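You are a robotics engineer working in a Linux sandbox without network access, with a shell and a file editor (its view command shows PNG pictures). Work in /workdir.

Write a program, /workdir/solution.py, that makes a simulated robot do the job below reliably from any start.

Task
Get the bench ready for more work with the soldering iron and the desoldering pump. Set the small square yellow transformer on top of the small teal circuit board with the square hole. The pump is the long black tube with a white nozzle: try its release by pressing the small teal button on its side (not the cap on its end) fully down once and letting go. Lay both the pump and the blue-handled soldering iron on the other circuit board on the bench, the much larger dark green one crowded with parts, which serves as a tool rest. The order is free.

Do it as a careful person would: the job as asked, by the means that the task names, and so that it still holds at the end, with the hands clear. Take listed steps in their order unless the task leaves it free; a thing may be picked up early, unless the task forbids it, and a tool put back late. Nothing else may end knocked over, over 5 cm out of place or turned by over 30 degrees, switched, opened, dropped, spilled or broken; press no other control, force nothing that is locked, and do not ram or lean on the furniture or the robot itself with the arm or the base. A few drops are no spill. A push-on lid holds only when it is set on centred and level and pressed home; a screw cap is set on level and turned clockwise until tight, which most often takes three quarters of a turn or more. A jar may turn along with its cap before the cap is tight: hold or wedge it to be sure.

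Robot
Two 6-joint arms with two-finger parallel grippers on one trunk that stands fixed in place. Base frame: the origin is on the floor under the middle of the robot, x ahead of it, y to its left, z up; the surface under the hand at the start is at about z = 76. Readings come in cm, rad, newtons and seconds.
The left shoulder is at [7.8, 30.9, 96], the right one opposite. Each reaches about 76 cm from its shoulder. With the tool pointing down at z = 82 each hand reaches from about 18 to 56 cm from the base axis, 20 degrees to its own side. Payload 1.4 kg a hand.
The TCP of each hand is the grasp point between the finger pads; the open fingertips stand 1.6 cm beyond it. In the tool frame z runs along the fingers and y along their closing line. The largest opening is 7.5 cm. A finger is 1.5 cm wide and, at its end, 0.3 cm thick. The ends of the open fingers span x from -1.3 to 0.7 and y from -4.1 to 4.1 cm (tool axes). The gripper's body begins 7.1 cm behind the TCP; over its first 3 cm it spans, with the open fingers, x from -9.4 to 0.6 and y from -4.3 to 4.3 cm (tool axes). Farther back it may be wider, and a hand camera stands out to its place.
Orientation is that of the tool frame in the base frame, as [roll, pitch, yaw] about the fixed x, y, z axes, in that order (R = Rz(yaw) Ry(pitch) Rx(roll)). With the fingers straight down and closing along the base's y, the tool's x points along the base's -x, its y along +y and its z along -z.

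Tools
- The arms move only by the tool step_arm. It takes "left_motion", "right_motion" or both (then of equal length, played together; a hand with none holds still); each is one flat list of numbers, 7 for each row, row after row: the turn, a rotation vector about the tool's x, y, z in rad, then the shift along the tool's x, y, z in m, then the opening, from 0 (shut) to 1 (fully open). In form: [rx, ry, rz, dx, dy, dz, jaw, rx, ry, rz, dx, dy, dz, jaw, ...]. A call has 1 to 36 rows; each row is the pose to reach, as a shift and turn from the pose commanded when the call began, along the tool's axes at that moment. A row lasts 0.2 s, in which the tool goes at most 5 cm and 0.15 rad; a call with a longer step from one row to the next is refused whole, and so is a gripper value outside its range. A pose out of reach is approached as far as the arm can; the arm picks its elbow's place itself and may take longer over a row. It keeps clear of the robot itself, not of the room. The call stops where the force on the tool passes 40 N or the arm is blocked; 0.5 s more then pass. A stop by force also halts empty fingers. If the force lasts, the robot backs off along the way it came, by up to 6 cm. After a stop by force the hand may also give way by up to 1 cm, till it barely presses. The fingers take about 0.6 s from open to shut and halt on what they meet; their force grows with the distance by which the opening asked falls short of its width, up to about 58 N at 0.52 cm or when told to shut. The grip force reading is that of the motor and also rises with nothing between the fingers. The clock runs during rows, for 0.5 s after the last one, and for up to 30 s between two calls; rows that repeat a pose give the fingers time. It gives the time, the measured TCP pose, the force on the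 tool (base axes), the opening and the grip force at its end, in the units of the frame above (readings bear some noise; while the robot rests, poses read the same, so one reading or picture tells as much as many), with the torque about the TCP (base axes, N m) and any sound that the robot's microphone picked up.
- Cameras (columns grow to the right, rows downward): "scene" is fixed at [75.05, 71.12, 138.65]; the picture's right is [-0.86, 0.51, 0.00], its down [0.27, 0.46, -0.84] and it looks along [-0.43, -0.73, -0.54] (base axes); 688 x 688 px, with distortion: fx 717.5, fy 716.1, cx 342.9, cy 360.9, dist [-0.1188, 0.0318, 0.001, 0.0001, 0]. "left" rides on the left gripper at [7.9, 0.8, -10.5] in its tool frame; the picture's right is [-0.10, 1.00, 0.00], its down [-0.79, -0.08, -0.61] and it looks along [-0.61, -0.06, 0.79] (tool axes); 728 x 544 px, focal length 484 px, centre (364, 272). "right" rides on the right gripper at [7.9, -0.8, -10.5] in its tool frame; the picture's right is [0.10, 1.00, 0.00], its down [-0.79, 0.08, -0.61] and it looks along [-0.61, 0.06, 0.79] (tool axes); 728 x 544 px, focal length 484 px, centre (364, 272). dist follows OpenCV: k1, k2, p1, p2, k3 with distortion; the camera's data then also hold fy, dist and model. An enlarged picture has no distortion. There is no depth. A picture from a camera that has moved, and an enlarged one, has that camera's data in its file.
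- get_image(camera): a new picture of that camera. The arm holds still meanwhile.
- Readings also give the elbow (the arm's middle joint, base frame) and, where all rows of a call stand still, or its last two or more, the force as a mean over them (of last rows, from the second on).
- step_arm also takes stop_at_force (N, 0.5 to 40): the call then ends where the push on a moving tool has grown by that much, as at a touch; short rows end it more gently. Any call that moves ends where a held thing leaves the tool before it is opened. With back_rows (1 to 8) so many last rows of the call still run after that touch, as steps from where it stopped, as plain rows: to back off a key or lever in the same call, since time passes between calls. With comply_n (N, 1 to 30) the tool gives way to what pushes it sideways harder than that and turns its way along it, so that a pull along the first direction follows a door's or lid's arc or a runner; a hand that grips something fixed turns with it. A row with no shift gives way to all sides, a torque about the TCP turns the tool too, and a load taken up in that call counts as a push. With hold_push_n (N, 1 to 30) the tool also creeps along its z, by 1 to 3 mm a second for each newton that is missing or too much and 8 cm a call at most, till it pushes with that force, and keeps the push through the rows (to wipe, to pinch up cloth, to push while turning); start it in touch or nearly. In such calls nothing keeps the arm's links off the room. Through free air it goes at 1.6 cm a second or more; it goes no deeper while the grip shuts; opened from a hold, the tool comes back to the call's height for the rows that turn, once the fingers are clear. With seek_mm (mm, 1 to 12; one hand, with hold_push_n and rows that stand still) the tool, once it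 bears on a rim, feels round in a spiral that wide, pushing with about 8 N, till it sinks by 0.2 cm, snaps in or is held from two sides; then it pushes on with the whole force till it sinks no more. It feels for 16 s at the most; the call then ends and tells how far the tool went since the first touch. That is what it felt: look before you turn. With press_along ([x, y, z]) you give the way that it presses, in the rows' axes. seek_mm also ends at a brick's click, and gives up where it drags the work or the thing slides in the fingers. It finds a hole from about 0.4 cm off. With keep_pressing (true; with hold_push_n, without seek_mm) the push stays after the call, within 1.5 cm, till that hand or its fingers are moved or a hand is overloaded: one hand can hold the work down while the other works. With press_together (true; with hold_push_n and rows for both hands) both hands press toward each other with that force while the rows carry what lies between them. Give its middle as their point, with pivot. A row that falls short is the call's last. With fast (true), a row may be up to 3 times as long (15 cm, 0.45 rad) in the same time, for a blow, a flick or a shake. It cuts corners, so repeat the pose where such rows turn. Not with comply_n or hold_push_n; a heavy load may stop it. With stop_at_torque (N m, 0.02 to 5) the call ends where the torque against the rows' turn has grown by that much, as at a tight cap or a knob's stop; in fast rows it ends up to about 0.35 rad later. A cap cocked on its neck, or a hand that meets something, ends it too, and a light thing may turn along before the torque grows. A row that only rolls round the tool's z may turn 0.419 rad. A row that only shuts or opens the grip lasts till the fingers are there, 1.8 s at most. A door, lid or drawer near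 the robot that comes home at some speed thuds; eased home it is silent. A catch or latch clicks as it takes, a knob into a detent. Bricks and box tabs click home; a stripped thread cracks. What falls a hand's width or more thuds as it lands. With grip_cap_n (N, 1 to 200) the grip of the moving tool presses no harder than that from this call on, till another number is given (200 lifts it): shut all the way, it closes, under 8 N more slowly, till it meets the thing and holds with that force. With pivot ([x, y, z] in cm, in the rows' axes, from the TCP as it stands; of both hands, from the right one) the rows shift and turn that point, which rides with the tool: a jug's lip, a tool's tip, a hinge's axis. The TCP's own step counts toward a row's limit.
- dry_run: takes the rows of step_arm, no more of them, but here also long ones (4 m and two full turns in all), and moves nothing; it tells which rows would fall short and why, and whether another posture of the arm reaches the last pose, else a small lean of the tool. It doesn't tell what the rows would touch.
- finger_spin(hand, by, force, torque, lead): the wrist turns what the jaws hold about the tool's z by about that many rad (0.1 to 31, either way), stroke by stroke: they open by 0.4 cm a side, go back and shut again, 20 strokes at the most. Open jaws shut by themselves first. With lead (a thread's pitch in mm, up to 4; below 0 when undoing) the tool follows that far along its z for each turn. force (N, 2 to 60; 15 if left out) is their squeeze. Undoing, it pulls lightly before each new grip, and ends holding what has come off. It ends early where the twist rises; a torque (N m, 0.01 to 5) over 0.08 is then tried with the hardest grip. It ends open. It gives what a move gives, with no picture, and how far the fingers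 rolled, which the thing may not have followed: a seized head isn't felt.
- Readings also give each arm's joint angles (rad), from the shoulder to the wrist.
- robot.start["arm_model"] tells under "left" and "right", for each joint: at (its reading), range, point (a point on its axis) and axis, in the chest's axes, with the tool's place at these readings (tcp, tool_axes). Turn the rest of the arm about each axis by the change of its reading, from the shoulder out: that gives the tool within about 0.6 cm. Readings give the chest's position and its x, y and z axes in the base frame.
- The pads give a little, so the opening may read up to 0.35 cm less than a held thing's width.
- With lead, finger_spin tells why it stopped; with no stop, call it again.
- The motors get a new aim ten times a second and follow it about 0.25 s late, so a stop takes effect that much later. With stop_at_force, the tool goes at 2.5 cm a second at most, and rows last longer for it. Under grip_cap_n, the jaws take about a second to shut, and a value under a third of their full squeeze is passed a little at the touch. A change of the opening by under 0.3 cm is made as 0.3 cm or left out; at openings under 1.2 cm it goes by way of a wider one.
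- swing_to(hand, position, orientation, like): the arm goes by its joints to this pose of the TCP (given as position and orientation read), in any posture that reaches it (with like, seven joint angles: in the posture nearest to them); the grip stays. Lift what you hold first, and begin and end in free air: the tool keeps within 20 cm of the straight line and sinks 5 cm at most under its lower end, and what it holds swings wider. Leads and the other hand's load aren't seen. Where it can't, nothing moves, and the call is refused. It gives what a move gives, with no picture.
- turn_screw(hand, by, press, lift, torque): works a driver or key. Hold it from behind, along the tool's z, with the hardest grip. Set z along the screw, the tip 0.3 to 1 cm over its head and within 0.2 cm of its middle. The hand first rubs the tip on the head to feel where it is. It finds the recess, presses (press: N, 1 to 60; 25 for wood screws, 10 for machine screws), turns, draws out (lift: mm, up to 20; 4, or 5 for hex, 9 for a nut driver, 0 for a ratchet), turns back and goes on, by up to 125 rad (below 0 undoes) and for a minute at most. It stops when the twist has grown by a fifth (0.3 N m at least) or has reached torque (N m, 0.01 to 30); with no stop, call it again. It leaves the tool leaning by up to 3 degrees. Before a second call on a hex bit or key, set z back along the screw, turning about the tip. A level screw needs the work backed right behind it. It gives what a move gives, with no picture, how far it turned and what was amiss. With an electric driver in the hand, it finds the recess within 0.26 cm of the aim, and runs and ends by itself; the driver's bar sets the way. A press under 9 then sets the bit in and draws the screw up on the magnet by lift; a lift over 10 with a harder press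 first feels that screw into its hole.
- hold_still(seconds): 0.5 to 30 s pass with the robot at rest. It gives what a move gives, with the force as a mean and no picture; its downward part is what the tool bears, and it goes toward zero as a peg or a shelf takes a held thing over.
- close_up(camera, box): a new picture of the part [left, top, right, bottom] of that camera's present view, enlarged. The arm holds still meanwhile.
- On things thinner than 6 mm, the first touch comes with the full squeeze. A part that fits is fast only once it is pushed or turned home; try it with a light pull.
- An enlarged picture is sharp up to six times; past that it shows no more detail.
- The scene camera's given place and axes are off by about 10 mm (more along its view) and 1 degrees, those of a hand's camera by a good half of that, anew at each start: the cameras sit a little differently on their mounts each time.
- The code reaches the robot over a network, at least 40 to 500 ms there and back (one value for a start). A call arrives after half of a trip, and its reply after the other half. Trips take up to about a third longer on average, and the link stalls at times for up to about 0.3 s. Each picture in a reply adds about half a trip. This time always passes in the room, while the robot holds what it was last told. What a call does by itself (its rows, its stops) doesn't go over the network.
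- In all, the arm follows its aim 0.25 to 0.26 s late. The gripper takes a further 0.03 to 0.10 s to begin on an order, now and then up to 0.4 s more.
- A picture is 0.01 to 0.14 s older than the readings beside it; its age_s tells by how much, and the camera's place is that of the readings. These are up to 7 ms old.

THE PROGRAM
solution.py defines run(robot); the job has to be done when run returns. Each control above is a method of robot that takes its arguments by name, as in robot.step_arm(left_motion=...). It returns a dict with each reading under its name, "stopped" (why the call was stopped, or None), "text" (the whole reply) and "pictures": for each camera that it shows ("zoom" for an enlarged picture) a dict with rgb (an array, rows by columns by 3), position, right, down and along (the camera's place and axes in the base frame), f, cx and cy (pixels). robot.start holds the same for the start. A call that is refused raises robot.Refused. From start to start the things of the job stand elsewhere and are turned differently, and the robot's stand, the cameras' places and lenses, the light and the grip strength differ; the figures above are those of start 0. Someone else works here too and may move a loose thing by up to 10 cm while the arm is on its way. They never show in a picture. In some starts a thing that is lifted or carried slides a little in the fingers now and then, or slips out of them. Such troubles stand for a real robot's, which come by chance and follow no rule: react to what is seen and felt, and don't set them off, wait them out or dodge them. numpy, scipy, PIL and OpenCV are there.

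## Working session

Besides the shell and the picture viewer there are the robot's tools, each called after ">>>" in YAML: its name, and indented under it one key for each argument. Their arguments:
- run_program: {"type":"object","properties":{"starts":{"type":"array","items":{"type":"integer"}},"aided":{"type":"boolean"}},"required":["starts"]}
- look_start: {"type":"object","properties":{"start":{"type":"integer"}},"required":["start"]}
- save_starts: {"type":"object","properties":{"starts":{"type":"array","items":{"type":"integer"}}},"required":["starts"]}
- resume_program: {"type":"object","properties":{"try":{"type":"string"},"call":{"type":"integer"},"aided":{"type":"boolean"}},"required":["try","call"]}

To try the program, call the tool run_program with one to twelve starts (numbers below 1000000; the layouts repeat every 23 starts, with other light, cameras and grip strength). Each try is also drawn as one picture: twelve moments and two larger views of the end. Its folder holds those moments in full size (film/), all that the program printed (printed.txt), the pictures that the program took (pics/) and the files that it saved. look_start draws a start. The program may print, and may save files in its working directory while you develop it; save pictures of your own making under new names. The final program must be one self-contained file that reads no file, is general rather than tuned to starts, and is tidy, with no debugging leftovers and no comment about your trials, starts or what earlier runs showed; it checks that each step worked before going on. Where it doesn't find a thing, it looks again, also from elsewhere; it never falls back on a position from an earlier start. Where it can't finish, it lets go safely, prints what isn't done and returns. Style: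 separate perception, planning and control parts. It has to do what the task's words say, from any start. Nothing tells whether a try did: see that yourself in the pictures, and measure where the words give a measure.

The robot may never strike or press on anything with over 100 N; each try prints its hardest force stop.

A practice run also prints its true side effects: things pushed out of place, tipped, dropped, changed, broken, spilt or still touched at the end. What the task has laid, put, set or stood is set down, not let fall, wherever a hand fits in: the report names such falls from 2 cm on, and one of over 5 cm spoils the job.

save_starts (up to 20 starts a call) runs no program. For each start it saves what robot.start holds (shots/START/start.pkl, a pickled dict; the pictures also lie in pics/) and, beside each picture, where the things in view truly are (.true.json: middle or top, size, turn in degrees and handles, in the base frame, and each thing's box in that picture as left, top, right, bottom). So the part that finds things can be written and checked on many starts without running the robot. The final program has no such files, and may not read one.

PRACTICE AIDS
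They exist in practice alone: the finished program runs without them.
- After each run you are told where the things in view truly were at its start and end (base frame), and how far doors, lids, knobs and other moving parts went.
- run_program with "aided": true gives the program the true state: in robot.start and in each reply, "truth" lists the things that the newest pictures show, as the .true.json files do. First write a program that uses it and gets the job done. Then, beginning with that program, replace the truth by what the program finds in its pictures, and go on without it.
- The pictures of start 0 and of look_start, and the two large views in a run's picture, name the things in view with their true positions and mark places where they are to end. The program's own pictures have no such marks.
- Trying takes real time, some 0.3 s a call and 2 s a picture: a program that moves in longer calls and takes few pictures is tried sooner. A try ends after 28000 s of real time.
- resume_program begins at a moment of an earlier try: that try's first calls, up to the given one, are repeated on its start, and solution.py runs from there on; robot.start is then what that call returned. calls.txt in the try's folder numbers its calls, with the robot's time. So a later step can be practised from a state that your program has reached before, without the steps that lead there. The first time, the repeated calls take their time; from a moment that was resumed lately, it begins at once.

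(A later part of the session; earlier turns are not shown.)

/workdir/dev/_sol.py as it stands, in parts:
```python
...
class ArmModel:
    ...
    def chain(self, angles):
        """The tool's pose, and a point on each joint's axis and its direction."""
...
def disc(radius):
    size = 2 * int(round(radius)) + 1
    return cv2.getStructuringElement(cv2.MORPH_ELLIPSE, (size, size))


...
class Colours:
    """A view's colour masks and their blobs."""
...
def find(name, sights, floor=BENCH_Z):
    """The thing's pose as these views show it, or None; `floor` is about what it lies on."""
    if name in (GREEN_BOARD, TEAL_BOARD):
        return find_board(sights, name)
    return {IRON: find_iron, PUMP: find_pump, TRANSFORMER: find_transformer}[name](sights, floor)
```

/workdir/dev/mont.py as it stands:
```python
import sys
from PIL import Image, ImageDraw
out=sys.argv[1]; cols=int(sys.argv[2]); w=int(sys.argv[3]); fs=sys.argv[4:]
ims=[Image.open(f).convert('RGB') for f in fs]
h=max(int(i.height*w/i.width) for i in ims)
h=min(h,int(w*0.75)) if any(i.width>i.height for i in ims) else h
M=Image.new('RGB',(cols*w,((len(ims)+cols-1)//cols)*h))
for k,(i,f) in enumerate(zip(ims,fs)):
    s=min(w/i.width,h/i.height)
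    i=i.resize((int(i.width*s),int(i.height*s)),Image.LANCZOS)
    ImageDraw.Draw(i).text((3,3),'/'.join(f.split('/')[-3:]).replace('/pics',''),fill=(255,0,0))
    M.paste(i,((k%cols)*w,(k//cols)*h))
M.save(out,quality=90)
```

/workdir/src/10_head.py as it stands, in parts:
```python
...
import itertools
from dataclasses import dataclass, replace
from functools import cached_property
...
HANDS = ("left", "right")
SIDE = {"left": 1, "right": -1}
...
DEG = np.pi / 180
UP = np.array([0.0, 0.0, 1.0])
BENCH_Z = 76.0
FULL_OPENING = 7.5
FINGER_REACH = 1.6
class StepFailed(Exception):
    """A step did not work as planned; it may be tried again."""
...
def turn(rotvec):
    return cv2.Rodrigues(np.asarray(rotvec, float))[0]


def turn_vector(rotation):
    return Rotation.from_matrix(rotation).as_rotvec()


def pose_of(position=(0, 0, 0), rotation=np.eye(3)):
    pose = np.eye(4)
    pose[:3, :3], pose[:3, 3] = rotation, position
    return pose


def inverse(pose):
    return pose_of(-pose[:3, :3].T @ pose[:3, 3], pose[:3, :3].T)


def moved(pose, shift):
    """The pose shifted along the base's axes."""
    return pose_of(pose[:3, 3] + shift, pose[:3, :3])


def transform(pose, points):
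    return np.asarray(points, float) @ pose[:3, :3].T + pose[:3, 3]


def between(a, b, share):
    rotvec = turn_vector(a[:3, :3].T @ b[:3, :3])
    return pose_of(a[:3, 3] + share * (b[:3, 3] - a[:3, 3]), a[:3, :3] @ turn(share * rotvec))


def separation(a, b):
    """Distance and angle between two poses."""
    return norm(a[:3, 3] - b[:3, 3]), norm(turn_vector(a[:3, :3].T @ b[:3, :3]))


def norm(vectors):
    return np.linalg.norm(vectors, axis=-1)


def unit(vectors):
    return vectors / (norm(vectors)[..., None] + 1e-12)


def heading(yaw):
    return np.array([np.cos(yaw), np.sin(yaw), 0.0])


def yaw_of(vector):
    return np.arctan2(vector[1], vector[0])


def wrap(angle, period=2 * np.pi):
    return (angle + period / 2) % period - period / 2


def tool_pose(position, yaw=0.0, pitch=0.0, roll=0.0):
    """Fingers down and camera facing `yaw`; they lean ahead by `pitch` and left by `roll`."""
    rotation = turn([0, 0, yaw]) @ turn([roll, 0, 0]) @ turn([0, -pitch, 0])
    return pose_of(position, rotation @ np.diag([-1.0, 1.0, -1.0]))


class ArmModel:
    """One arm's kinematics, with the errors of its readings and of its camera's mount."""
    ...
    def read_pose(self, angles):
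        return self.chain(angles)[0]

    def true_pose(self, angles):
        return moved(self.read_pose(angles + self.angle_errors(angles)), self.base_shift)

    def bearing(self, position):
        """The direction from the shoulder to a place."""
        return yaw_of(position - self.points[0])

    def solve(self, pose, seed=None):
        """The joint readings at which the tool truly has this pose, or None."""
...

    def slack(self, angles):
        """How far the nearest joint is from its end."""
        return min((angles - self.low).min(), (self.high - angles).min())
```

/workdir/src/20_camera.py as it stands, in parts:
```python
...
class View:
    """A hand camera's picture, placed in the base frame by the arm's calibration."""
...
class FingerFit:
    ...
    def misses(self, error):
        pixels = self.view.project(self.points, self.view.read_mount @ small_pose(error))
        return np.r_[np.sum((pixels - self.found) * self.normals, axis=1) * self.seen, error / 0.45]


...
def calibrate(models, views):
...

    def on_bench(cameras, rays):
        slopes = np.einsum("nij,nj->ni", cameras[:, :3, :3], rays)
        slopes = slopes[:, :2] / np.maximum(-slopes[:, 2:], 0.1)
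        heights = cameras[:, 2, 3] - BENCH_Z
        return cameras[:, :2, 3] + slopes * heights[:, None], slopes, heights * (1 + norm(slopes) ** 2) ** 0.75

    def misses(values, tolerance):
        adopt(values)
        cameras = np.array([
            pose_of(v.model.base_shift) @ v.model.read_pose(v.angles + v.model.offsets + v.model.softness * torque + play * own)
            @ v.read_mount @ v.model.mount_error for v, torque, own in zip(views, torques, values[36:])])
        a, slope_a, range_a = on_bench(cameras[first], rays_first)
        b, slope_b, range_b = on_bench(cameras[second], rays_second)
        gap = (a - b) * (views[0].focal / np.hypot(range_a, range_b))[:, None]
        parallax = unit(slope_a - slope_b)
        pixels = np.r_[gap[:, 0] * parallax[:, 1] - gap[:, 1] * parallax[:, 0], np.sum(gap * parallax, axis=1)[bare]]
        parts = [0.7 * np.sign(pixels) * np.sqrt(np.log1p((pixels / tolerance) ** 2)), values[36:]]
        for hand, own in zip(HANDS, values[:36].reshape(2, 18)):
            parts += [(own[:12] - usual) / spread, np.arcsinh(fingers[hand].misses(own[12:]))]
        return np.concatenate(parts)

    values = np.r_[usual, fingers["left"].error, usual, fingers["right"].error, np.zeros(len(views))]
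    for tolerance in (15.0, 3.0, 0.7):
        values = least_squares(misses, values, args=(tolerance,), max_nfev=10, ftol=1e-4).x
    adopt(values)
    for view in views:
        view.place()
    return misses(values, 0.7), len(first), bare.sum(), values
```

```bash
cd /workdir && df -h . | tail -1 && python - <<'E'
import re
s=open('src/10_head.py').read()
s=s.replace("from dataclasses import dataclass, replace","from dataclasses import dataclass")
s=s.replace('''def between(a, b, share):
    rotvec = turn_vector(a[:3, :3].T @ b[:3, :3])
    return pose_of(a[:3, 3] + share * (b[:3, 3] - a[:3, 3]), a[:3, :3] @ turn(share * rotvec))


''','')
s=s.replace('''    return pose_of(position, rotation @ np.diag([-1.0, 1.0, -1.0]))
''','''    return pose_of(position, rotation @ FINGERS_DOWN)


def tool_angles(pose):
    """The yaw, pitch and roll that `tool_pose` would take for this pose."""
    yaw, roll, pitch = Rotation.from_matrix(pose[:3, :3] @ FINGERS_DOWN).as_euler("ZXY")
    return np.array([yaw, -pitch, roll])
''')
s=s.replace('''BENCH_Z = 76.0
''','''FINGERS_DOWN = np.diag([-1.0, 1.0, -1.0])
BENCH_Z = 76.0
''')
s=s.replace('''    def slack(self, angles):''','''    def line(self, start, end, step, swing=0.12):
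        """Poses along a straight way on which the hand never turns to face its shoulder."""
        a, b = (np.r_[pose[:3, 3], tool_angles(pose)] for pose in (start, end))
        for values in (a, b):
            values[3] = self.bearing(values[:3]) + wrap(values[3] - self.bearing(values[:3]))
        count = int(max(norm(b[:3] - a[:3]) / step, abs(b[3:] - a[3:]).sum() / swing)) + 1
        return [tool_pose(values[:3], *values[3:]) for values in np.linspace(a, b, count + 1)[1:]]

    def slack(self, angles):''')
open('src/10_head.py','w').write(s)
s=open('src/20_camera.py').read()
s=s.replace('''    return misses(values, 0.7), len(first), bare.sum(), values
''','')
s=s.replace('''        cameras = np.array([
            pose_of(v.model.base_shift) @ v.model.read_pose(v.angles + v.model.offsets + v.model.softness * torque + play * own)
            @ v.read_mount @ v.model.mount_error for v, torque, own in zip(views, torques, values[36:])])
''','''        cameras = np.array([camera_of(*given) for given in zip(views, torques, values[36:])])
''')
s=s.replace('''    def on_bench(cameras, rays):''','''    def camera_of(view, torque, loose):
        model = view.model
        tool = model.read_pose(view.angles + model.offsets + model.softness * torque + play * loose)
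        return moved(tool, model.base_shift) @ view.read_mount @ model.mount_error

    def on_bench(cameras, rays):''')
open('src/20_camera.py','w').write(s)
E
cat > src/50_control.py <<'E'
# ----------------------------------------------------------------------------------------------
# Control
# ----------------------------------------------------------------------------------------------

class Arm:
    """Moves one hand to true poses and tells what it feels and sees."""

    MOST_ROWS = 36

    def __init__(self, robot, readings, hand):
        self.robot, self.readings, self.hand = robot, readings, hand
        self.model = ArmModel(robot.start, hand)
        self.aim = self.model.read_pose(self.angles)
        self.opening = self.width

    @property
    def angles(self):
        return np.array(self.readings[f"{self.hand}_joint angles"])[ArmModel.JOINTS]

    @property
    def pose(self):
        return self.model.true_pose(self.angles)

    @property
    def width(self):
        return self.readings[f"{self.hand}_width"]

    @property
    def force(self):
        return np.array(self.readings[f"{self.hand}_ft_force"])

    def look(self):
        picture = self.robot.get_image(camera=self.hand)["pictures"][self.hand]
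        return Colours(View(picture, self.hand, self.model, self.angles, self.width))

    def send(self, aims, **options):
        """Plays poses, given as the arm reads them. Returns why it stopped early, or None."""
        jaw = np.clip(self.opening / FULL_OPENING, 0, 1)
        for first in range(0, len(aims), self.MOST_ROWS):
            part = aims[first:first + self.MOST_ROWS]
            steps = [inverse(self.aim) @ aim for aim in part]
            rows = np.concatenate([np.r_[turn_vector(step[:3, :3]), step[:3, 3] / 100, jaw] for step in steps])
            reply = self.robot.step_arm(**{f"{self.hand}_motion": rows.tolist()}, **options)
            self.readings.update(reply)
            stopped = reply["stopped"] or ("out of reach" if "out of reach" in reply["text"] else None)
            self.aim = self.model.read_pose(self.angles) if stopped else part[-1]
            if stopped:
                return stopped
        return None

    def as_read(self, pose):
        angles = self.model.solve(pose, self.angles)
        angles = self.model.solve(pose) if angles is None else angles
        if angles is None:
            raise StepFailed(f"a pose is out of the {self.hand} arm's reach")
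        return self.model.read_pose(angles)

    def move(self, *poses, step=3.0):
        aims = [self.aim]
        for pose in poses:
            aims += self.model.line(aims[-1], self.as_read(pose), step)
        stopped = self.send(aims[1:] + aims[-1:])
        if stopped:
            raise StepFailed(f"the {self.hand} arm stopped: {stopped}")

    def shift(self, pose, step=1.0, **options):
        """Moves the aim by as much as the hand is off the pose, so that the joints' lag is kept."""
        change = inverse(self.model.read_pose(self.angles)) @ self.as_read(pose)
        return self.send(self.model.line(self.aim, self.aim @ change, step), **options)

    def settle(self, pose, tolerance=0.1):
        """Works off what friction leaves between the hand and the pose."""
        for _ in range(4):
            distance, angle = separation(self.pose, pose)
            if distance < tolerance and angle < 1.5 * DEG:
                break
            self.shift(pose)

    def open(self, opening):
        self.opening = opening
        self.send([self.aim] * 2)

    def shut(self, force):
        self.opening = 0.0
        self.send([self.aim] * 4, grip_cap_n=force)


E
cat > dev/wrap.py <<'E'


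# ---- practice only ----
import pickle, time, traceback
np.set_printoptions(precision=2, suppress=True, linewidth=220)
_LOGF = open('log.txt', 'w')
def log(*a):
    print(*a, file=_LOGF, flush=True)
class _Spy:
    def __init__(s, robot):
        s.r = robot; s.start = robot.start; s.Refused = robot.Refused; s.n = 0; s.calls = []; s.last = robot.start; s.truth = {}
        s.note(robot.start)
    def note(s, rep):
        for t in rep.get('truth') or []: s.truth[t['name']] = t
    def get_image(s, camera):
        rep = s.r.get_image(camera=camera); s.n += 1; s.note(rep)
        rep['pictures'][camera]['n'] = s.n
        s.calls.append(dict(n=s.n, cam=camera, pic={k: v for k, v in rep['pictures'][camera].items() if k != 'rgb'}, state={k: v for k, v in s.last.items() if k not in ('pictures', 'truth', 'arm_model')}, truth=dict(s.truth)))
        log(f'   [{s.n}] picture {camera}')
        return rep
    def step_arm(s, **kw):
        rep = s.r.step_arm(**kw); s.n += 1; s.last = rep; s.note(rep)
        for h in HANDS:
            if h + '_motion' in kw:
                m = kw[h + '_motion']
                log(f"   [{s.n}] t{rep['time']:.0f} {h[0]} rows{len(m)//7} jaw{m[-1]*7.5:.1f}", {k: v for k, v in kw.items() if 'motion' not in k} or '', np.array(rep[h + '_position']), 'F', np.array(rep[h + '_ft_force']), 'w', rep[h + '_width'], rep[h + '_gripper_force'], rep['stopped'] or '', rep.get('sound') or '', 'OOR' if 'out of reach' in rep['text'] else '')
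        s.calls.append(dict(n=s.n, text=rep['text'][:1500], truth=dict(s.truth)))
        return rep
    def __getattr__(s, k):
        f = getattr(s.r, k)
        def g(**kw):
            s.n += 1; rep = f(**kw); s.note(rep); return rep
        return g
_MODELS = {}
_cal = calibrate
def calibrate(models, views):
    t = time.process_time(); _cal(models, views); _MODELS.update(models)
    log('calibrated', round(time.process_time() - t, 1), *[m.offsets / DEG for m in models.values()])
_run = run
def run(robot):
    global SPY
    SPY = _Spy(robot)
    try:
        _run(SPY)
    except Exception:
        log(traceback.format_exc()); print(traceback.format_exc()[-600:])
    pickle.dump(dict(start={k: v for k, v in robot.start.items() if k != 'pictures'}, calls=SPY.calls, cal={h: (m.offsets, m.softness, m.base_shift, m.mount_error) for h, m in _MODELS.items()}), open('log.pkl', 'wb'))
    log('cpu', time.process_time())
E
cat > dev/e4.py <<'E'
SURVEY=[(30,12,95,0,0,0),(38,5,90,-10,5,0),(50,12,87,-15,22,0),(38,14,87,-75,0,0),(40,12,86,0,5,-35),(40,18,84,0,0,15),(40,20,88,60,0,0),(32,24,86,-10,-18,0),(28,32,96,0,0,0)]
def sp(h,v):
    s=SIDE[h]; return tool_pose((v[0],s*v[1],v[2]),s*v[3]*DEG,v[4]*DEG,s*v[5]*DEG)
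def begin(robot):
    rd=dict(robot.start); A={h:Arm(robot,rd,h) for h in HANDS}
    A['left'].move(sp('left',SURVEY[-1])); S=[]
    for h in ('right','left'):
        for v in SURVEY:
            A[h].move(sp(h,v)); S.append(A[h].look())
    calibrate({h:A[h].model for h in HANDS},[s.view for s in S])
    return A,S
def tr():
    b=SPY.truth['pump release button']; p=SPY.truth['desoldering pump']
    return b['now'],b['axis'],p['centre']
def run(robot):
    A,S=begin(robot); a=A['left']
    pump=find(PUMP,S); log('pump',pump[:3,3],pump[:3,2],tr())
    tip=transform(pump,[BUTTON[0],0,1.5]); foot=transform(pump,[BUTTON[0],0,0])-1.1*UP
    d=unit(foot-tip)
    # heading across the tube, leaning along d
    yaw=yaw_of(d); pitch=np.arccos(-d[2])
    log('yaw,pitch',yaw/DEG,pitch/DEG)
    ax=yaw_of(pump[:3,0]); 
    g=tool_pose(tip-d*1.7,ax,0,pitch*np.sign(np.cross(heading(ax),d)[2]))
    log(g[:3,2],d)
    a.move(moved(g,-6*d)); a.look(); a.shut(30)
    a.move(moved(g,-1.2*d),step=1); 
    for i in range(4):
        log('err',a.pose[:3,3]-moved(g,-1.2*d)[:3,3]); a.shift(moved(g,-1.2*d))
    a.look()
    f0=a.force
    for i in range(28):
        a.send([moved(a.aim,0.15*d)])
        log('depth',transform(inverse(g),a.pose[:3,3]),'F',round(-a.force@d,1),tr())
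        if -a.force@d>28: break
    a.look()
    a.send([moved(a.aim,-k*d) for k in range(1,8)]); a.look(); log(tr())
E
cat > dev/mk.sh <<'E'
#!/bin/bash
cd /workdir; cat src/[0-9]*.py "$@" dev/wrap.py > solution.py; python -m py_compile solution.py
E
chmod +x dev/mk.sh; dev/mk.sh dev/e4.py
```

```text
/dev/vda        252G  2.2G   79G   3% /
```

>>> run_program:
  starts: [0,1,2,8]
  aided: true

```text
start 0: the program ran to its end; ended at 125 s after 77 calls; force stops 0; side effects: none; picture: runs/006_start0/film.png
truly, at the start (base frame, cm): small transformer middle [38.5, 20.9, 76.6], turned 172.0 degrees; power circuit board middle [33.4, -4.3, 76.9], turned 88.0 degrees; pump release button middle [43.1, 6.1, 78.1], slid to -0.0 (shut 0.0, open 0.2); desoldering pump middle [43.8, 3.2, 77.1], turned -89.0 degrees; wide green scrap board middle [42.1, -36.6, 76.8], turned -95.0 degrees; soldering iron middle [54.3, -11.9, 77.1], turned 2.0 degrees; iron temperature wheel middle [48.3, -12.1, 77.6], turned to 25.0 degrees (shut -125.0, open 125.0); pump plunger middle [43.6, 10.9, 77.1], slid to -0.0 (shut 0.0, open 4.0); soldering iron cord middle [61.0, -1.2, 76.8]; white solvent dish middle [64.0, -39.0, 77.7], turned -90.0 degrees; steel parts dish middle [72.0, -28.0, 77.0], turned -90.0 degrees
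truly, at the end (base frame, cm): small transformer middle [38.5, 20.9, 76.6], turned 172.0 degrees; power circuit board middle [33.4, -4.3, 76.9], turned 88.0 degrees; pump release button middle [44.5, 6.1, 78.3], slid to -0.0 (shut 0.0, open 0.2); desoldering pump middle [44.5, 3.2, 77.1], turned -90.0 degrees; wide green scrap board middle [42.1, -36.6, 76.8], turned -95.0 degrees; soldering iron middle [54.3, -11.9, 77.1], turned 2.0 degrees; pump plunger middle [44.5, 10.9, 77.1], slid to -0.0 (shut 0.0, open 4.0); iron temperature wheel middle [48.3, -12.1, 77.6], turned to 25.0 degrees (shut -125.0, open 125.0); soldering iron cord middle [61.0, -1.2, 76.8]; large screwdriver middle [76.0, 23.5, 77.1], turned -15.0 degrees; small screwdriver middle [78.3, 19.2, 76.7], turned -18.0 degrees; nipper handle middle [76.5, 24.0, 77.8], turned to 29.8 degrees (shut 0.0, open 30.0); wire nippers middle [75.8, 28.7, 76.7], turned 5.0 degrees; white solvent dish middle [64.0, -39.0, 77.7], turned -90.0 degrees
truly, parts that move: pump release button slides from 0 (shut) to 2 (open) mm: -0 at the start, -0 to -0 on the way, -0 at the end; iron temperature wheel turns from -125 (shut) to 125 (open) degrees: 25 at the start, 25 to 25 on the way, 25 at the end; pump plunger slides from 0 (shut) to 40 (open) mm: -0 at the start, -0 to -0 on the way, -0 at the end; bench outlet switch turns from -12 (shut) to 12 (open) degrees: -12 at the start, -12 to -12 on the way, -12 at the end; nipper handle turns from 0 (shut) to 30 (open) degrees: 29.8 at the start, 29.8 to 29.8 on the way, 29.8 at the end

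start 1: the program ran to its end; ended at 109 s after 77 calls; force stops 0; side effects: none; picture: runs/006_start1/film.png
truly, at the start (base frame, cm): small transformer middle [29.2, 13.1, 76.6], turned 93.0 degrees; power circuit board middle [36.8, 2.3, 76.9], turned 7.0 degrees; pump release button middle [48.6, 25.1, 78.1], slid to -0.0 (shut 0.0, open 0.2); desoldering pump middle [47.4, 22.4, 77.1], turned -124.0 degrees; wide green scrap board middle [42.1, -22.2, 76.8], turned 96.0 degrees; soldering iron middle [59.1, -0.8, 77.1], turned -170.0 degrees; pump plunger middle [51.7, 28.8, 77.1], slid to -0.0 (shut 0.0, open 4.0); large screwdriver middle [76.0, 33.5, 77.1], turned -15.0 degrees; iron temperature wheel middle [65.0, 0.0, 77.6], turned to 25.0 degrees (shut -125.0, open 125.0); soldering iron cord middle [73.1, 15.4, 76.7]; nipper handle middle [76.6, 34.0, 77.8], turned to 29.8 degrees (shut 0.0, open 30.0)
truly, at the end (base frame, cm): small transformer middle [29.2, 13.1, 76.6], turned 93.0 degrees; power circuit board middle [36.8, 2.3, 76.9], turned 7.0 degrees; pump release button middle [52.8, 22.3, 76.5], slid to -0.0 (shut 0.0, open 0.2); desoldering pump middle [50.3, 20.4, 77.1], turned -124.0 degrees; wide green scrap board middle [49.1, -19.6, 76.8], turned 96.0 degrees; soldering iron middle [59.1, -0.8, 77.1], turned -170.0 degrees; pump plunger middle [54.6, 26.8, 77.1], slid to -0.0 (shut 0.0, open 4.0); soldering iron cord middle [73.1, 15.4, 76.7]; iron temperature wheel middle [65.0, 0.0, 77.6], turned to 25.0 degrees (shut -125.0, open 125.0); white solvent dish middle [64.0, -29.0, 77.7], turned -90.0 degrees
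truly, parts that move: pump release button slides from 0 (shut) to 2 (open) mm: -0 at the start, -0 to -0 on the way, -0 at the end; pump plunger slides from 0 (shut) to 40 (open) mm: -0 at the start, -0 to -0 on the way, -0 at the end; iron temperature wheel turns from -125 (shut) to 125 (open) degrees: 25 at the start, 25 to 25 on the way, 25 at the end; nipper handle turns from 0 (shut) to 30 (open) degrees: 29.8 at the start, 29.8 to 29.8 on the way, 29.8 at the end

start 2: the program ran to its end; ended at 105 s after 77 calls; force stops 0; side effects: none; picture: runs/006_start2/film.png
truly, at the start (base frame, cm): small transformer middle [37.6, 10.4, 76.6], turned 169.0 degrees; power circuit board middle [27.1, 12.5, 76.9], turned -94.0 degrees; pump release button middle [45.6, 21.1, 78.1], slid to -0.0 (shut 0.0, open 0.2); desoldering pump middle [45.8, 18.2, 77.1], turned -98.0 degrees; wide green scrap board middle [44.5, -15.6, 76.8], turned -94.0 degrees; soldering iron middle [57.3, 0.5, 77.1], turned -173.0 degrees; pump plunger middle [46.8, 25.8, 77.1], slid to -0.0 (shut 0.0, open 4.0); iron temperature wheel middle [63.3, 1.0, 77.6], turned to 25.0 degrees (shut -125.0, open 125.0); white solvent dish middle [59.0, -29.0, 77.7], turned -90.0 degrees; large screwdriver middle [71.0, 33.5, 77.1], turned -15.0 degrees; steel parts dish middle [67.0, -18.0, 77.0], turned -90.0 degrees
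truly, at the end (base frame, cm): small transformer middle [37.6, 10.4, 76.6], turned 169.0 degrees; power circuit board middle [27.1, 12.5, 76.9], turned -94.0 degrees; pump release button middle [45.1, 21.1, 76.5], slid to -0.0 (shut 0.0, open 0.2); desoldering pump middle [44.6, 18.1, 77.1], turned -79.0 degrees; wide green scrap board middle [44.5, -15.6, 76.8], turned -94.0 degrees; soldering iron middle [57.3, 0.5, 77.1], turned -173.0 degrees; pump plunger middle [43.1, 25.6, 77.1], slid to -0.0 (shut 0.0, open 4.0); large screwdriver middle [71.0, 33.5, 77.1], turned -15.0 degrees; soldering iron cord middle [69.2, 15.5, 76.7]; iron temperature wheel middle [63.3, 1.0, 77.6], turned to 25.0 degrees (shut -125.0, open 125.0); small screwdriver middle [73.3, 29.2, 76.7], turned -18.0 degrees; nipper handle middle [71.5, 34.0, 77.8], turned to 29.8 degrees (shut 0.0, open 30.0); wire nippers middle [70.8, 38.7, 76.7], turned 5.0 degrees; white solvent dish middle [59.0, -29.0, 77.7], turned -90.0 degrees
truly, parts that move: pump release button slides from 0 (shut) to 2 (open) mm: -0 at the start, -0 to -0 on the way, -0 at the end; pump plunger slides from 0 (shut) to 40 (open) mm: -0 at the start, -0 to -0 on the way, -0 at the end; iron temperature wheel turns from -125 (shut) to 125 (open) degrees: 25 at the start, 25 to 25 on the way, 25 at the end; nipper handle turns from 0 (shut) to 30 (open) degrees: 29.8 at the start, 29.8 to 29.8 on the way, 29.8 at the end

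start 8: the program ran to its end; ended at 106 s after 77 calls; force stops 0; side effects: none; picture: runs/006_start8/film.png
truly, at the start (base frame, cm): small transformer middle [42.7, 9.0, 76.6], turned 80.0 degrees; power circuit board middle [34.7, -2.2, 76.9], turned -80.0 degrees; pump release button middle [53.0, 14.2, 78.1], slid to -0.0 (shut 0.0, open 0.2); desoldering pump middle [53.4, 11.3, 77.1], turned -93.0 degrees; wide green scrap board middle [43.5, -21.8, 76.8], turned 89.0 degrees; soldering iron middle [58.9, -4.0, 77.1], turned 176.0 degrees; pump plunger middle [53.8, 19.0, 77.1], slid to -0.0 (shut 0.0, open 4.0); large screwdriver middle [76.0, 28.5, 77.1], turned -15.0 degrees; iron temperature wheel middle [64.9, -4.2, 77.6], turned to 25.0 degrees (shut -125.0, open 125.0)
truly, at the end (base frame, cm): small transformer middle [42.7, 9.0, 76.6], turned 80.0 degrees; power circuit board middle [34.7, -2.2, 76.9], turned -80.0 degrees; pump release button middle [57.9, 13.9, 76.5], slid to -0.0 (shut 0.0, open 0.2); desoldering pump middle [56.7, 11.1, 77.1], turned -93.0 degrees; wide green scrap board middle [43.5, -21.8, 76.8], turned 89.0 degrees; soldering iron middle [58.9, -4.0, 77.1], turned 176.0 degrees; pump plunger middle [57.2, 18.8, 77.1], slid to -0.0 (shut 0.0, open 4.0); large screwdriver middle [76.0, 28.5, 77.1], turned -15.0 degrees; iron temperature wheel middle [64.9, -4.2, 77.6], turned to 25.0 degrees (shut -125.0, open 125.0); small screwdriver middle [78.3, 24.2, 76.7], turned -18.0 degrees; nipper handle middle [76.5, 29.0, 77.8], turned to 29.8 degrees (shut 0.0, open 30.0); soldering iron cord middle [70.3, -8.3, 76.9]; wire nippers middle [75.8, 33.7, 76.7], turned 5.0 degrees; white solvent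 dish middle [64.0, -34.0, 77.7], turned -90.0 degrees; steel parts dish middle [72.0, -23.0, 77.0], turned -90.0 degrees
truly, parts that move: pump release button slides from 0 (shut) to 2 (open) mm: -0 at the start, -0 to -0 on the way, -0 at the end; pump plunger slides from 0 (shut) to 40 (open) mm: -0 at the start, -0 to -0 on the way, -0 at the end; iron temperature wheel turns from -125 (shut) to 125 (open) degrees: 25 at the start, 25 to 25 on the way, 25 at the end; bench outlet switch turns from -12 (shut) to 12 (open) degrees: -12 at the start, -12 to -12 on the way, -12 at the end; nipper handle turns from 0 (shut) to 30 (open) degrees: 29.8 at the start, 29.8 to 29.8 on the way, 29.8 at the end
```

```bash
cd /workdir && for s in 0 8; do grep -v '^   \[' runs/006_start$s/log.txt | head -40 | cut -c1-150; done; python dev/mont.py dev/m.jpg 4 480 $(for s in 0 8; do ls runs/006_start$s/pics/*left.png | tail -4; done)
```

```text
calibrated 14.7 [ 0.21 -1.33  0.57 -1.79 -0.03 -0.66] [ 0.61 -0.88  0.55 -2.7   0.61 -1.41]
pump [44.25  3.13 77.16] [-0.51 -0.01  0.86] (-0.0, [0.49, 0.01, -0.87], [43.8, 3.2, 77.1])
yaw,pitch 0.7232885057757744 17.64793036712647
[ 0.3   0.01 -0.95] [ 0.3   0.   -0.95]
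err [-0.04 -0.24  0.47]
err [ 0.11 -0.04  0.26]
err [-0.04  0.1  -0.11]
err [-0.11  0.08 -0.26]
depth [ 0.05 -0.18 -1.08] F 1.6 (-0.0, [0.49, 0.01, -0.87], [43.8, 3.2, 77.1])
depth [-0.02 -0.26 -1.02] F 2.6 (-0.0, [0.49, 0.01, -0.87], [43.8, 3.2, 77.1])
depth [ 0.01 -0.22 -0.81] F 0.7 (-0.0, [0.49, 0.01, -0.87], [43.8, 3.2, 77.1])
depth [ 0.   -0.27 -0.65] F 2.0 (-0.0, [0.49, 0.01, -0.87], [43.8, 3.2, 77.1])
depth [-0.03 -0.27 -0.53] F 1.6 (-0.0, [0.49, 0.01, -0.87], [43.8, 3.2, 77.1])
depth [-0.05 -0.27 -0.45] F 2.2 (-0.0, [0.49, 0.01, -0.87], [43.8, 3.2, 77.1])
depth [-0.01 -0.25 -0.24] F 2.4 (-0.0, [0.49, 0.01, -0.87], [43.8, 3.2, 77.1])
depth [ 0.   -0.31 -0.09] F 2.3 (-0.0, [0.49, 0.01, -0.87], [43.8, 3.2, 77.1])
depth [ 0.06 -0.23  0.09] F 1.7 (-0.0, [0.49, 0.01, -0.87], [43.8, 3.2, 77.1])
depth [-0.   -0.19  0.18] F 2.1 (-0.0, [0.09, 0.0, -1.0], [44.4, 3.2, 77.1])
depth [-0.01 -0.21  0.3 ] F 3.2 (-0.0, [-0.08, 0.0, -1.0], [44.6, 3.2, 77.1])
depth [-0.   -0.27  0.45] F 1.9 (-0.0, [-0.08, 0.0, -1.0], [44.6, 3.2, 77.1])
depth [ 0.03 -0.4   0.73] F 2.4 (-0.0, [-0.08, 0.0, -1.0], [44.6, 3.2, 77.1])
depth [ 0.   -0.29  0.91] F 4.0 (-0.0, [-0.08, 0.0, -1.0], [44.6, 3.2, 77.1])
depth [-0.03 -0.29  1.04] F 1.8 (-0.0, [-0.08, 0.0, -1.0], [44.6, 3.2, 77.1])
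depth [-0.03 -0.17  1.1 ] F 1.8 (-0.0, [-0.08, 0.0, -1.0], [44.6, 3.2, 77.1])
depth [-0.03 -0.21  1.22] F 2.0 (-0.0, [-0.08, 0.0, -1.0], [44.6, 3.2, 77.1])
depth [-0.07 -0.19  1.3 ] F 1.6 (-0.0, [-0.08, 0.0, -1.0], [44.6, 3.2, 77.1])
depth [ 0.04 -0.15  1.48] F 2.7 (-0.0, [-0.08, 0.0, -1.0], [44.6, 3.2, 77.1])
depth [ 0.06 -0.26  1.74] F 2.9 (-0.0, [-0.08, 0.0, -1.0], [44.6, 3.2, 77.1])
depth [ 0.   -0.23  1.87] F 2.9 (-0.0, [-0.08, 0.0, -1.0], [44.6, 3.2, 77.1])
depth [ 0.09 -0.41  2.12] F 2.7 (-0.0, [-0.08, 0.0, -1.0], [44.6, 3.2, 77.1])
depth [ 0.08 -0.43  2.2 ] F 3.0 (-0.0, [-0.08, 0.0, -1.0], [44.6, 3.2, 77.1])
depth [ 0.14 -0.25  2.32] F 3.1 (-0.0, [0.01, 0.0, -1.0], [44.5, 3.2, 77.1])
depth [ 0.14 -0.25  2.32] F 3.4 (-0.0, [-0.01, 0.0, -1.0], [44.5, 3.2, 77.1])
depth [ 0.19 -0.33  2.41] F 4.1 (-0.0, [-0.01, 0.0, -1.0], [44.5, 3.2, 77.1])
depth [ 0.19 -0.33  2.41] F 5.0 (-0.0, [-0.01, 0.0, -1.0], [44.5, 3.2, 77.1])
depth [ 0.19 -0.33  2.41] F 5.9 (-0.0, [-0.01, 0.0, -1.0], [44.5, 3.2, 77.1])
(-0.0, [-0.01, 0.0, -1.0], [44.5, 3.2, 77.1])
cpu 18.763250878
calibrated 16.0 [-0.21 -1.69  1.21  0.64  0.71  0.61] [ 1.76 -0.49  1.27 -2.22  3.2  -1.25]
pump [52.92 11.52 77.02] [-0.51  0.04  0.86] (-0.0, [0.49, -0.02, -0.87], [53.4, 11.3, 77.1])
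yaw,pitch -4.177229733037773 17.820416447446632
[ 0.31 -0.01 -0.95] [ 0.31 -0.02 -0.95]
err [-0.38  0.01  0.33]
err [ 0.13 -0.02  0.11]
err [ 0.15 -0.09  0.07]
err [ 0.17 -0.1   0.03]
depth [ 0.01  0.02 -1.12] F 1.9 (-0.0, [0.49, -0.02, -0.87], [53.4, 11.3, 77.1])
depth [ 0.05 -0.16 -0.85] F 2.3 (-0.0, [0.49, -0.02, -0.87], [53.4, 11.3, 77.1])
depth [ 0.04 -0.17 -0.76] F 1.9 (-0.0, [0.49, -0.02, -0.87], [53.4, 11.3, 77.1])
depth [ 0.1  -0.24 -0.6 ] F 1.6 (-0.0, [0.49, -0.02, -0.87], [53.4, 11.3, 77.1])
depth [ 0.05 -0.29 -0.48] F 3.0 (-0.0, [0.49, -0.02, -0.87], [53.4, 11.3, 77.1])
depth [ 0.1  -0.37 -0.2 ] F 3.1 (-0.0, [0.49, -0.02, -0.87], [53.4, 11.3, 77.1])
depth [ 0.06 -0.45 -0.07] F 2.1 (-0.0, [0.49, -0.02, -0.87], [53.4, 11.3, 77.1])
depth [ 0.03 -0.43  0.11] F 3.8 (-0.0, [-0.53, 0.04, -0.85], [54.8, 11.2, 77.1])
depth [ 0.05 -0.5   0.22] F 2.1 (-0.0, [-0.85, 0.05, 0.52], [56.7, 11.1, 77.1])
depth [ 0.07 -0.52  0.47] F 2.1 (-0.0, [-0.85, 0.05, 0.52], [56.7, 11.1, 77.1])
depth [ 0.06 -0.48  0.47] F 2.2 (-0.0, [-0.85, 0.05, 0.52], [56.7, 11.1, 77.1])
depth [ 0.01 -0.45  0.71] F 2.0 (-0.0, [-0.85, 0.05, 0.52], [56.7, 11.1, 77.1])
depth [-0.01 -0.45  0.84] F 3.0 (-0.0, [-0.85, 0.05, 0.52], [56.7, 11.1, 77.1])
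depth [-0.03 -0.45  1.01] F 3.3 (-0.0, [-0.85, 0.05, 0.52], [56.7, 11.1, 77.1])
depth [-0.06 -0.4   1.14] F 1.2 (-0.0, [-0.85, 0.05, 0.52], [56.7, 11.1, 77.1])
depth [-0.07 -0.43  1.29] F 1.4 (-0.0, [-0.85, 0.05, 0.52], [56.7, 11.1, 77.1])
depth [-0.11 -0.38  1.43] F 1.7 (-0.0, [-0.85, 0.05, 0.52], [56.7, 11.1, 77.1])
depth [-0.16 -0.29  1.52] F 0.6 (-0.0, [-0.85, 0.05, 0.52], [56.7, 11.1, 77.1])
depth [-0.15 -0.36  1.64] F 3.0 (-0.0, [-0.85, 0.05, 0.52], [56.7, 11.1, 77.1])
depth [-0.17 -0.33  1.72] F 3.3 (-0.0, [-0.85, 0.05, 0.52], [56.7, 11.1, 77.1])
depth [-0.04 -0.47  1.99] F 0.5 (-0.0, [-0.85, 0.05, 0.52], [56.7, 11.1, 77.1])
depth [-0.05 -0.47  2.07] F 3.0 (-0.0, [-0.85, 0.05, 0.52], [56.7, 11.1, 77.1])
depth [-0.08 -0.43  2.2 ] F 4.0 (-0.0, [-0.85, 0.05, 0.52], [56.7, 11.1, 77.1])
depth [-0.1  -0.41  2.24] F 3.9 (-0.0, [-0.85, 0.05, 0.52], [56.7, 11.1, 77.1])
depth [-0.09 -0.43  2.28] F 4.3 (-0.0, [-0.85, 0.05, 0.52], [56.7, 11.1, 77.1])
depth [-0.1  -0.44  2.32] F 5.2 (-0.0, [-0.85, 0.05, 0.52], [56.7, 11.1, 77.1])
depth [-0.13 -0.35  2.33] F 5.8 (-0.0, [-0.85, 0.05, 0.52], [56.7, 11.1, 77.1])
depth [-0.11 -0.41  2.36] F 5.3 (-0.0, [-0.85, 0.05, 0.52], [56.7, 11.1, 77.1])
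(-0.0, [-0.85, 0.05, 0.52], [56.7, 11.1, 77.1])
cpu 20.438665578
```

View /workdir/dev/m.jpg

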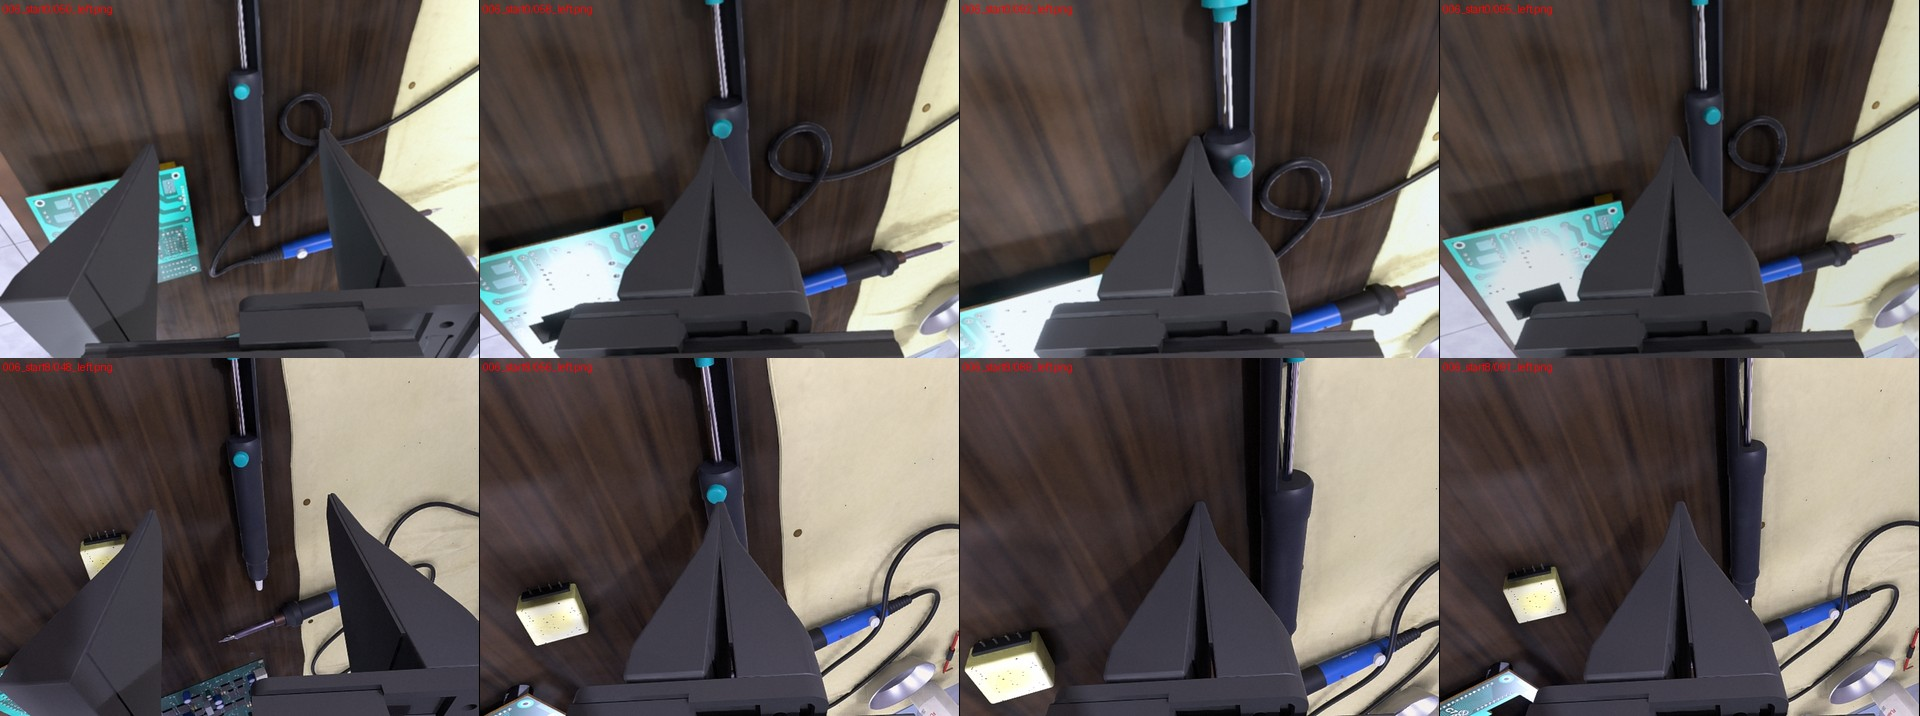

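```bash
cd /workdir/dev && cat > t.py <<'E'
from common import *
st=pickle.load(open('../shots/0/start.pkl','rb'))
m=ArmModel(st,'left'); tool,P,A=m.chain(m.home)
print(transform(inverse(tool),P)); print(A@tool[:3,:3]); print(m.low,m.high)
t=time.time()
for i in range(100): m.solve(tool_pose((45,0,80),0,0.1,-0.8))
print('ok',(time.time()-t)*10,'ms'); t=time.time()
for i in range(100): m.solve(tool_pose((75,0,80),0,0.1,-0.8))
print('fail',(time.time()-t)*10,'ms')
out=[]
for s in range(40):
    st=pickle.load(open(f'../shots/{s}/start.pkl','rb')); r=[]
    for h in HANDS:
        m=ArmModel(st,h); v=View(st['pictures'][h],h,m,np.array(st[h+'_joint angles'])[m.JOINTS],7.5)
        k=cv2.erode(1-v.free,disc(35))>0
        c=np.median(v.rgb[k],axis=0); r.append(f'{c[0]/c[1]:.2f} {c[2]/c[1]:.2f} {c[1]:.0f}')
    out.append(f'{s}: '+' | '.join(r))
for i in range(0,40,4): print('   '.join(out[i:i+4]))
E
export OMP_NUM_THREADS=1 OPENBLAS_NUM_THREADS=1; python t.py; cd ..; python - <<'E'
from PIL import Image
import glob
fs=['runs/005_start18/pics/'+f for f in sorted(__import__('os').listdir('runs/005_start18/pics')) if f.endswith('right.png')]
print(fs)
E
python dev/mont.py dev/m.jpg 3 620 runs/006_start0/film/$(ls runs/006_start0/film | sed -n 5p) runs/006_start8/film/$(ls runs/006_start8/film | sed -n 10p) runs/006_start1/film/$(ls runs/006_start1/film | sed -n 10p) $(ls runs/005_start18/pics/*right.png | sed -n '2p;4p;10p')
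```

```text
[[ 21.82 -14.27   9.33]
 [ 20.05 -13.28   5.25]
 [ 17.73 -11.73 -21.  ]
 [ -4.36   0.07 -24.03]
 [ -7.89   1.86 -16.63]
 [ -4.4    0.01 -13.1 ]]
[[-0.   -0.01  1.  ]
 [ 0.47  0.88  0.01]
 [ 0.47  0.88  0.01]
 [ 0.47  0.88  0.01]
 [-0.88  0.47  0.  ]
 [-0.   -0.   -1.  ]]
[-2.53 -1.49  0.3  -1.49  0.08 -2.01] [2.97 2.01 2.75 1.49 3.06 2.01]
ok 2.314012050628662 ms
fail 2.492818832397461 ms
0: 1.02 1.11 63 | 1.06 1.10 67   1: 1.07 1.07 55 | 1.12 1.12 65   2: 1.06 1.22 36 | 0.94 1.22 68   3: 1.11 1.11 56 | 1.05 1.09 78
4: 0.99 1.08 77 | 0.98 1.15 62   5: 1.02 1.11 64 | 1.04 1.11 75   6: 1.05 1.14 58 | 1.00 1.20 65   7: 1.06 1.11 66 | 1.07 1.07 80
8: 1.09 1.13 47 | 1.03 1.20 64   9: 1.02 1.12 50 | 1.05 1.11 75   10: 1.03 1.15 59 | 1.06 1.12 66   11: 1.04 1.21 47 | 1.03 1.13 77
12: 1.02 1.15 52 | 1.07 1.15 59   13: 1.05 1.16 61 | 1.02 1.16 83   14: 1.00 1.18 49 | 0.98 1.19 53   15: 1.00 1.16 56 | 0.97 1.19 78
16: 1.00 1.12 59 | 1.05 1.08 73   17: 1.00 1.14 64 | 1.05 1.10 91   18: 1.11 1.09 57 | 1.06 1.10 77   19: 1.06 1.18 34 | 1.03 1.14 69
20: 1.05 1.11 56 | 0.98 1.18 82   21: 1.09 1.07 44 | 0.99 1.10 83   22: 1.01 1.14 69 | 1.03 1.18 90   23: 1.00 1.15 60 | 0.99 1.16 81
24: 1.04 1.13 53 | 1.00 1.16 73   25: 1.07 1.02 46 | 1.03 1.13 67   26: 1.07 1.12 58 | 0.99 1.18 79   27: 1.03 1.16 68 | 1.01 1.15 73
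28: 1.11 1.05 44 | 1.08 1.13 62   29: 0.98 1.14 83 | 0.98 1.20 66   30: 1.04 1.12 50 | 1.04 1.16 77   31: 1.05 1.15 62 | 0.97 1.21 73
32: 1.00 1.20 46 | 0.99 1.16 90   33: 1.11 1.09 82 | 0.99 1.20 76   34: 1.04 1.15 52 | 1.00 1.20 70   35: 1.04 1.10 49 | 1.04 1.08 71
36: 1.09 1.07 46 | 1.04 1.16 69   37: 1.02 1.05 42 | 1.00 1.15 48   38: 0.95 1.17 63 | 1.00 1.16 77   39: 0.99 1.23 70 | 0.98 1.23 96
['runs/005_start18/pics/000_right.png', 'runs/005_start18/pics/003_right.png', 'runs/005_start18/pics/006_right.png', 'runs/005_start18/pics/008_right.png', 'runs/005_start18/pics/010_right.png', 'runs/005_start18/pics/013_right.png', 'runs/005_start18/pics/015_right.png', 'runs/005_start18/pics/018_right.png', 'runs/005_start18/pics/020_right.png', 'runs/005_start18/pics/023_right.png']
```

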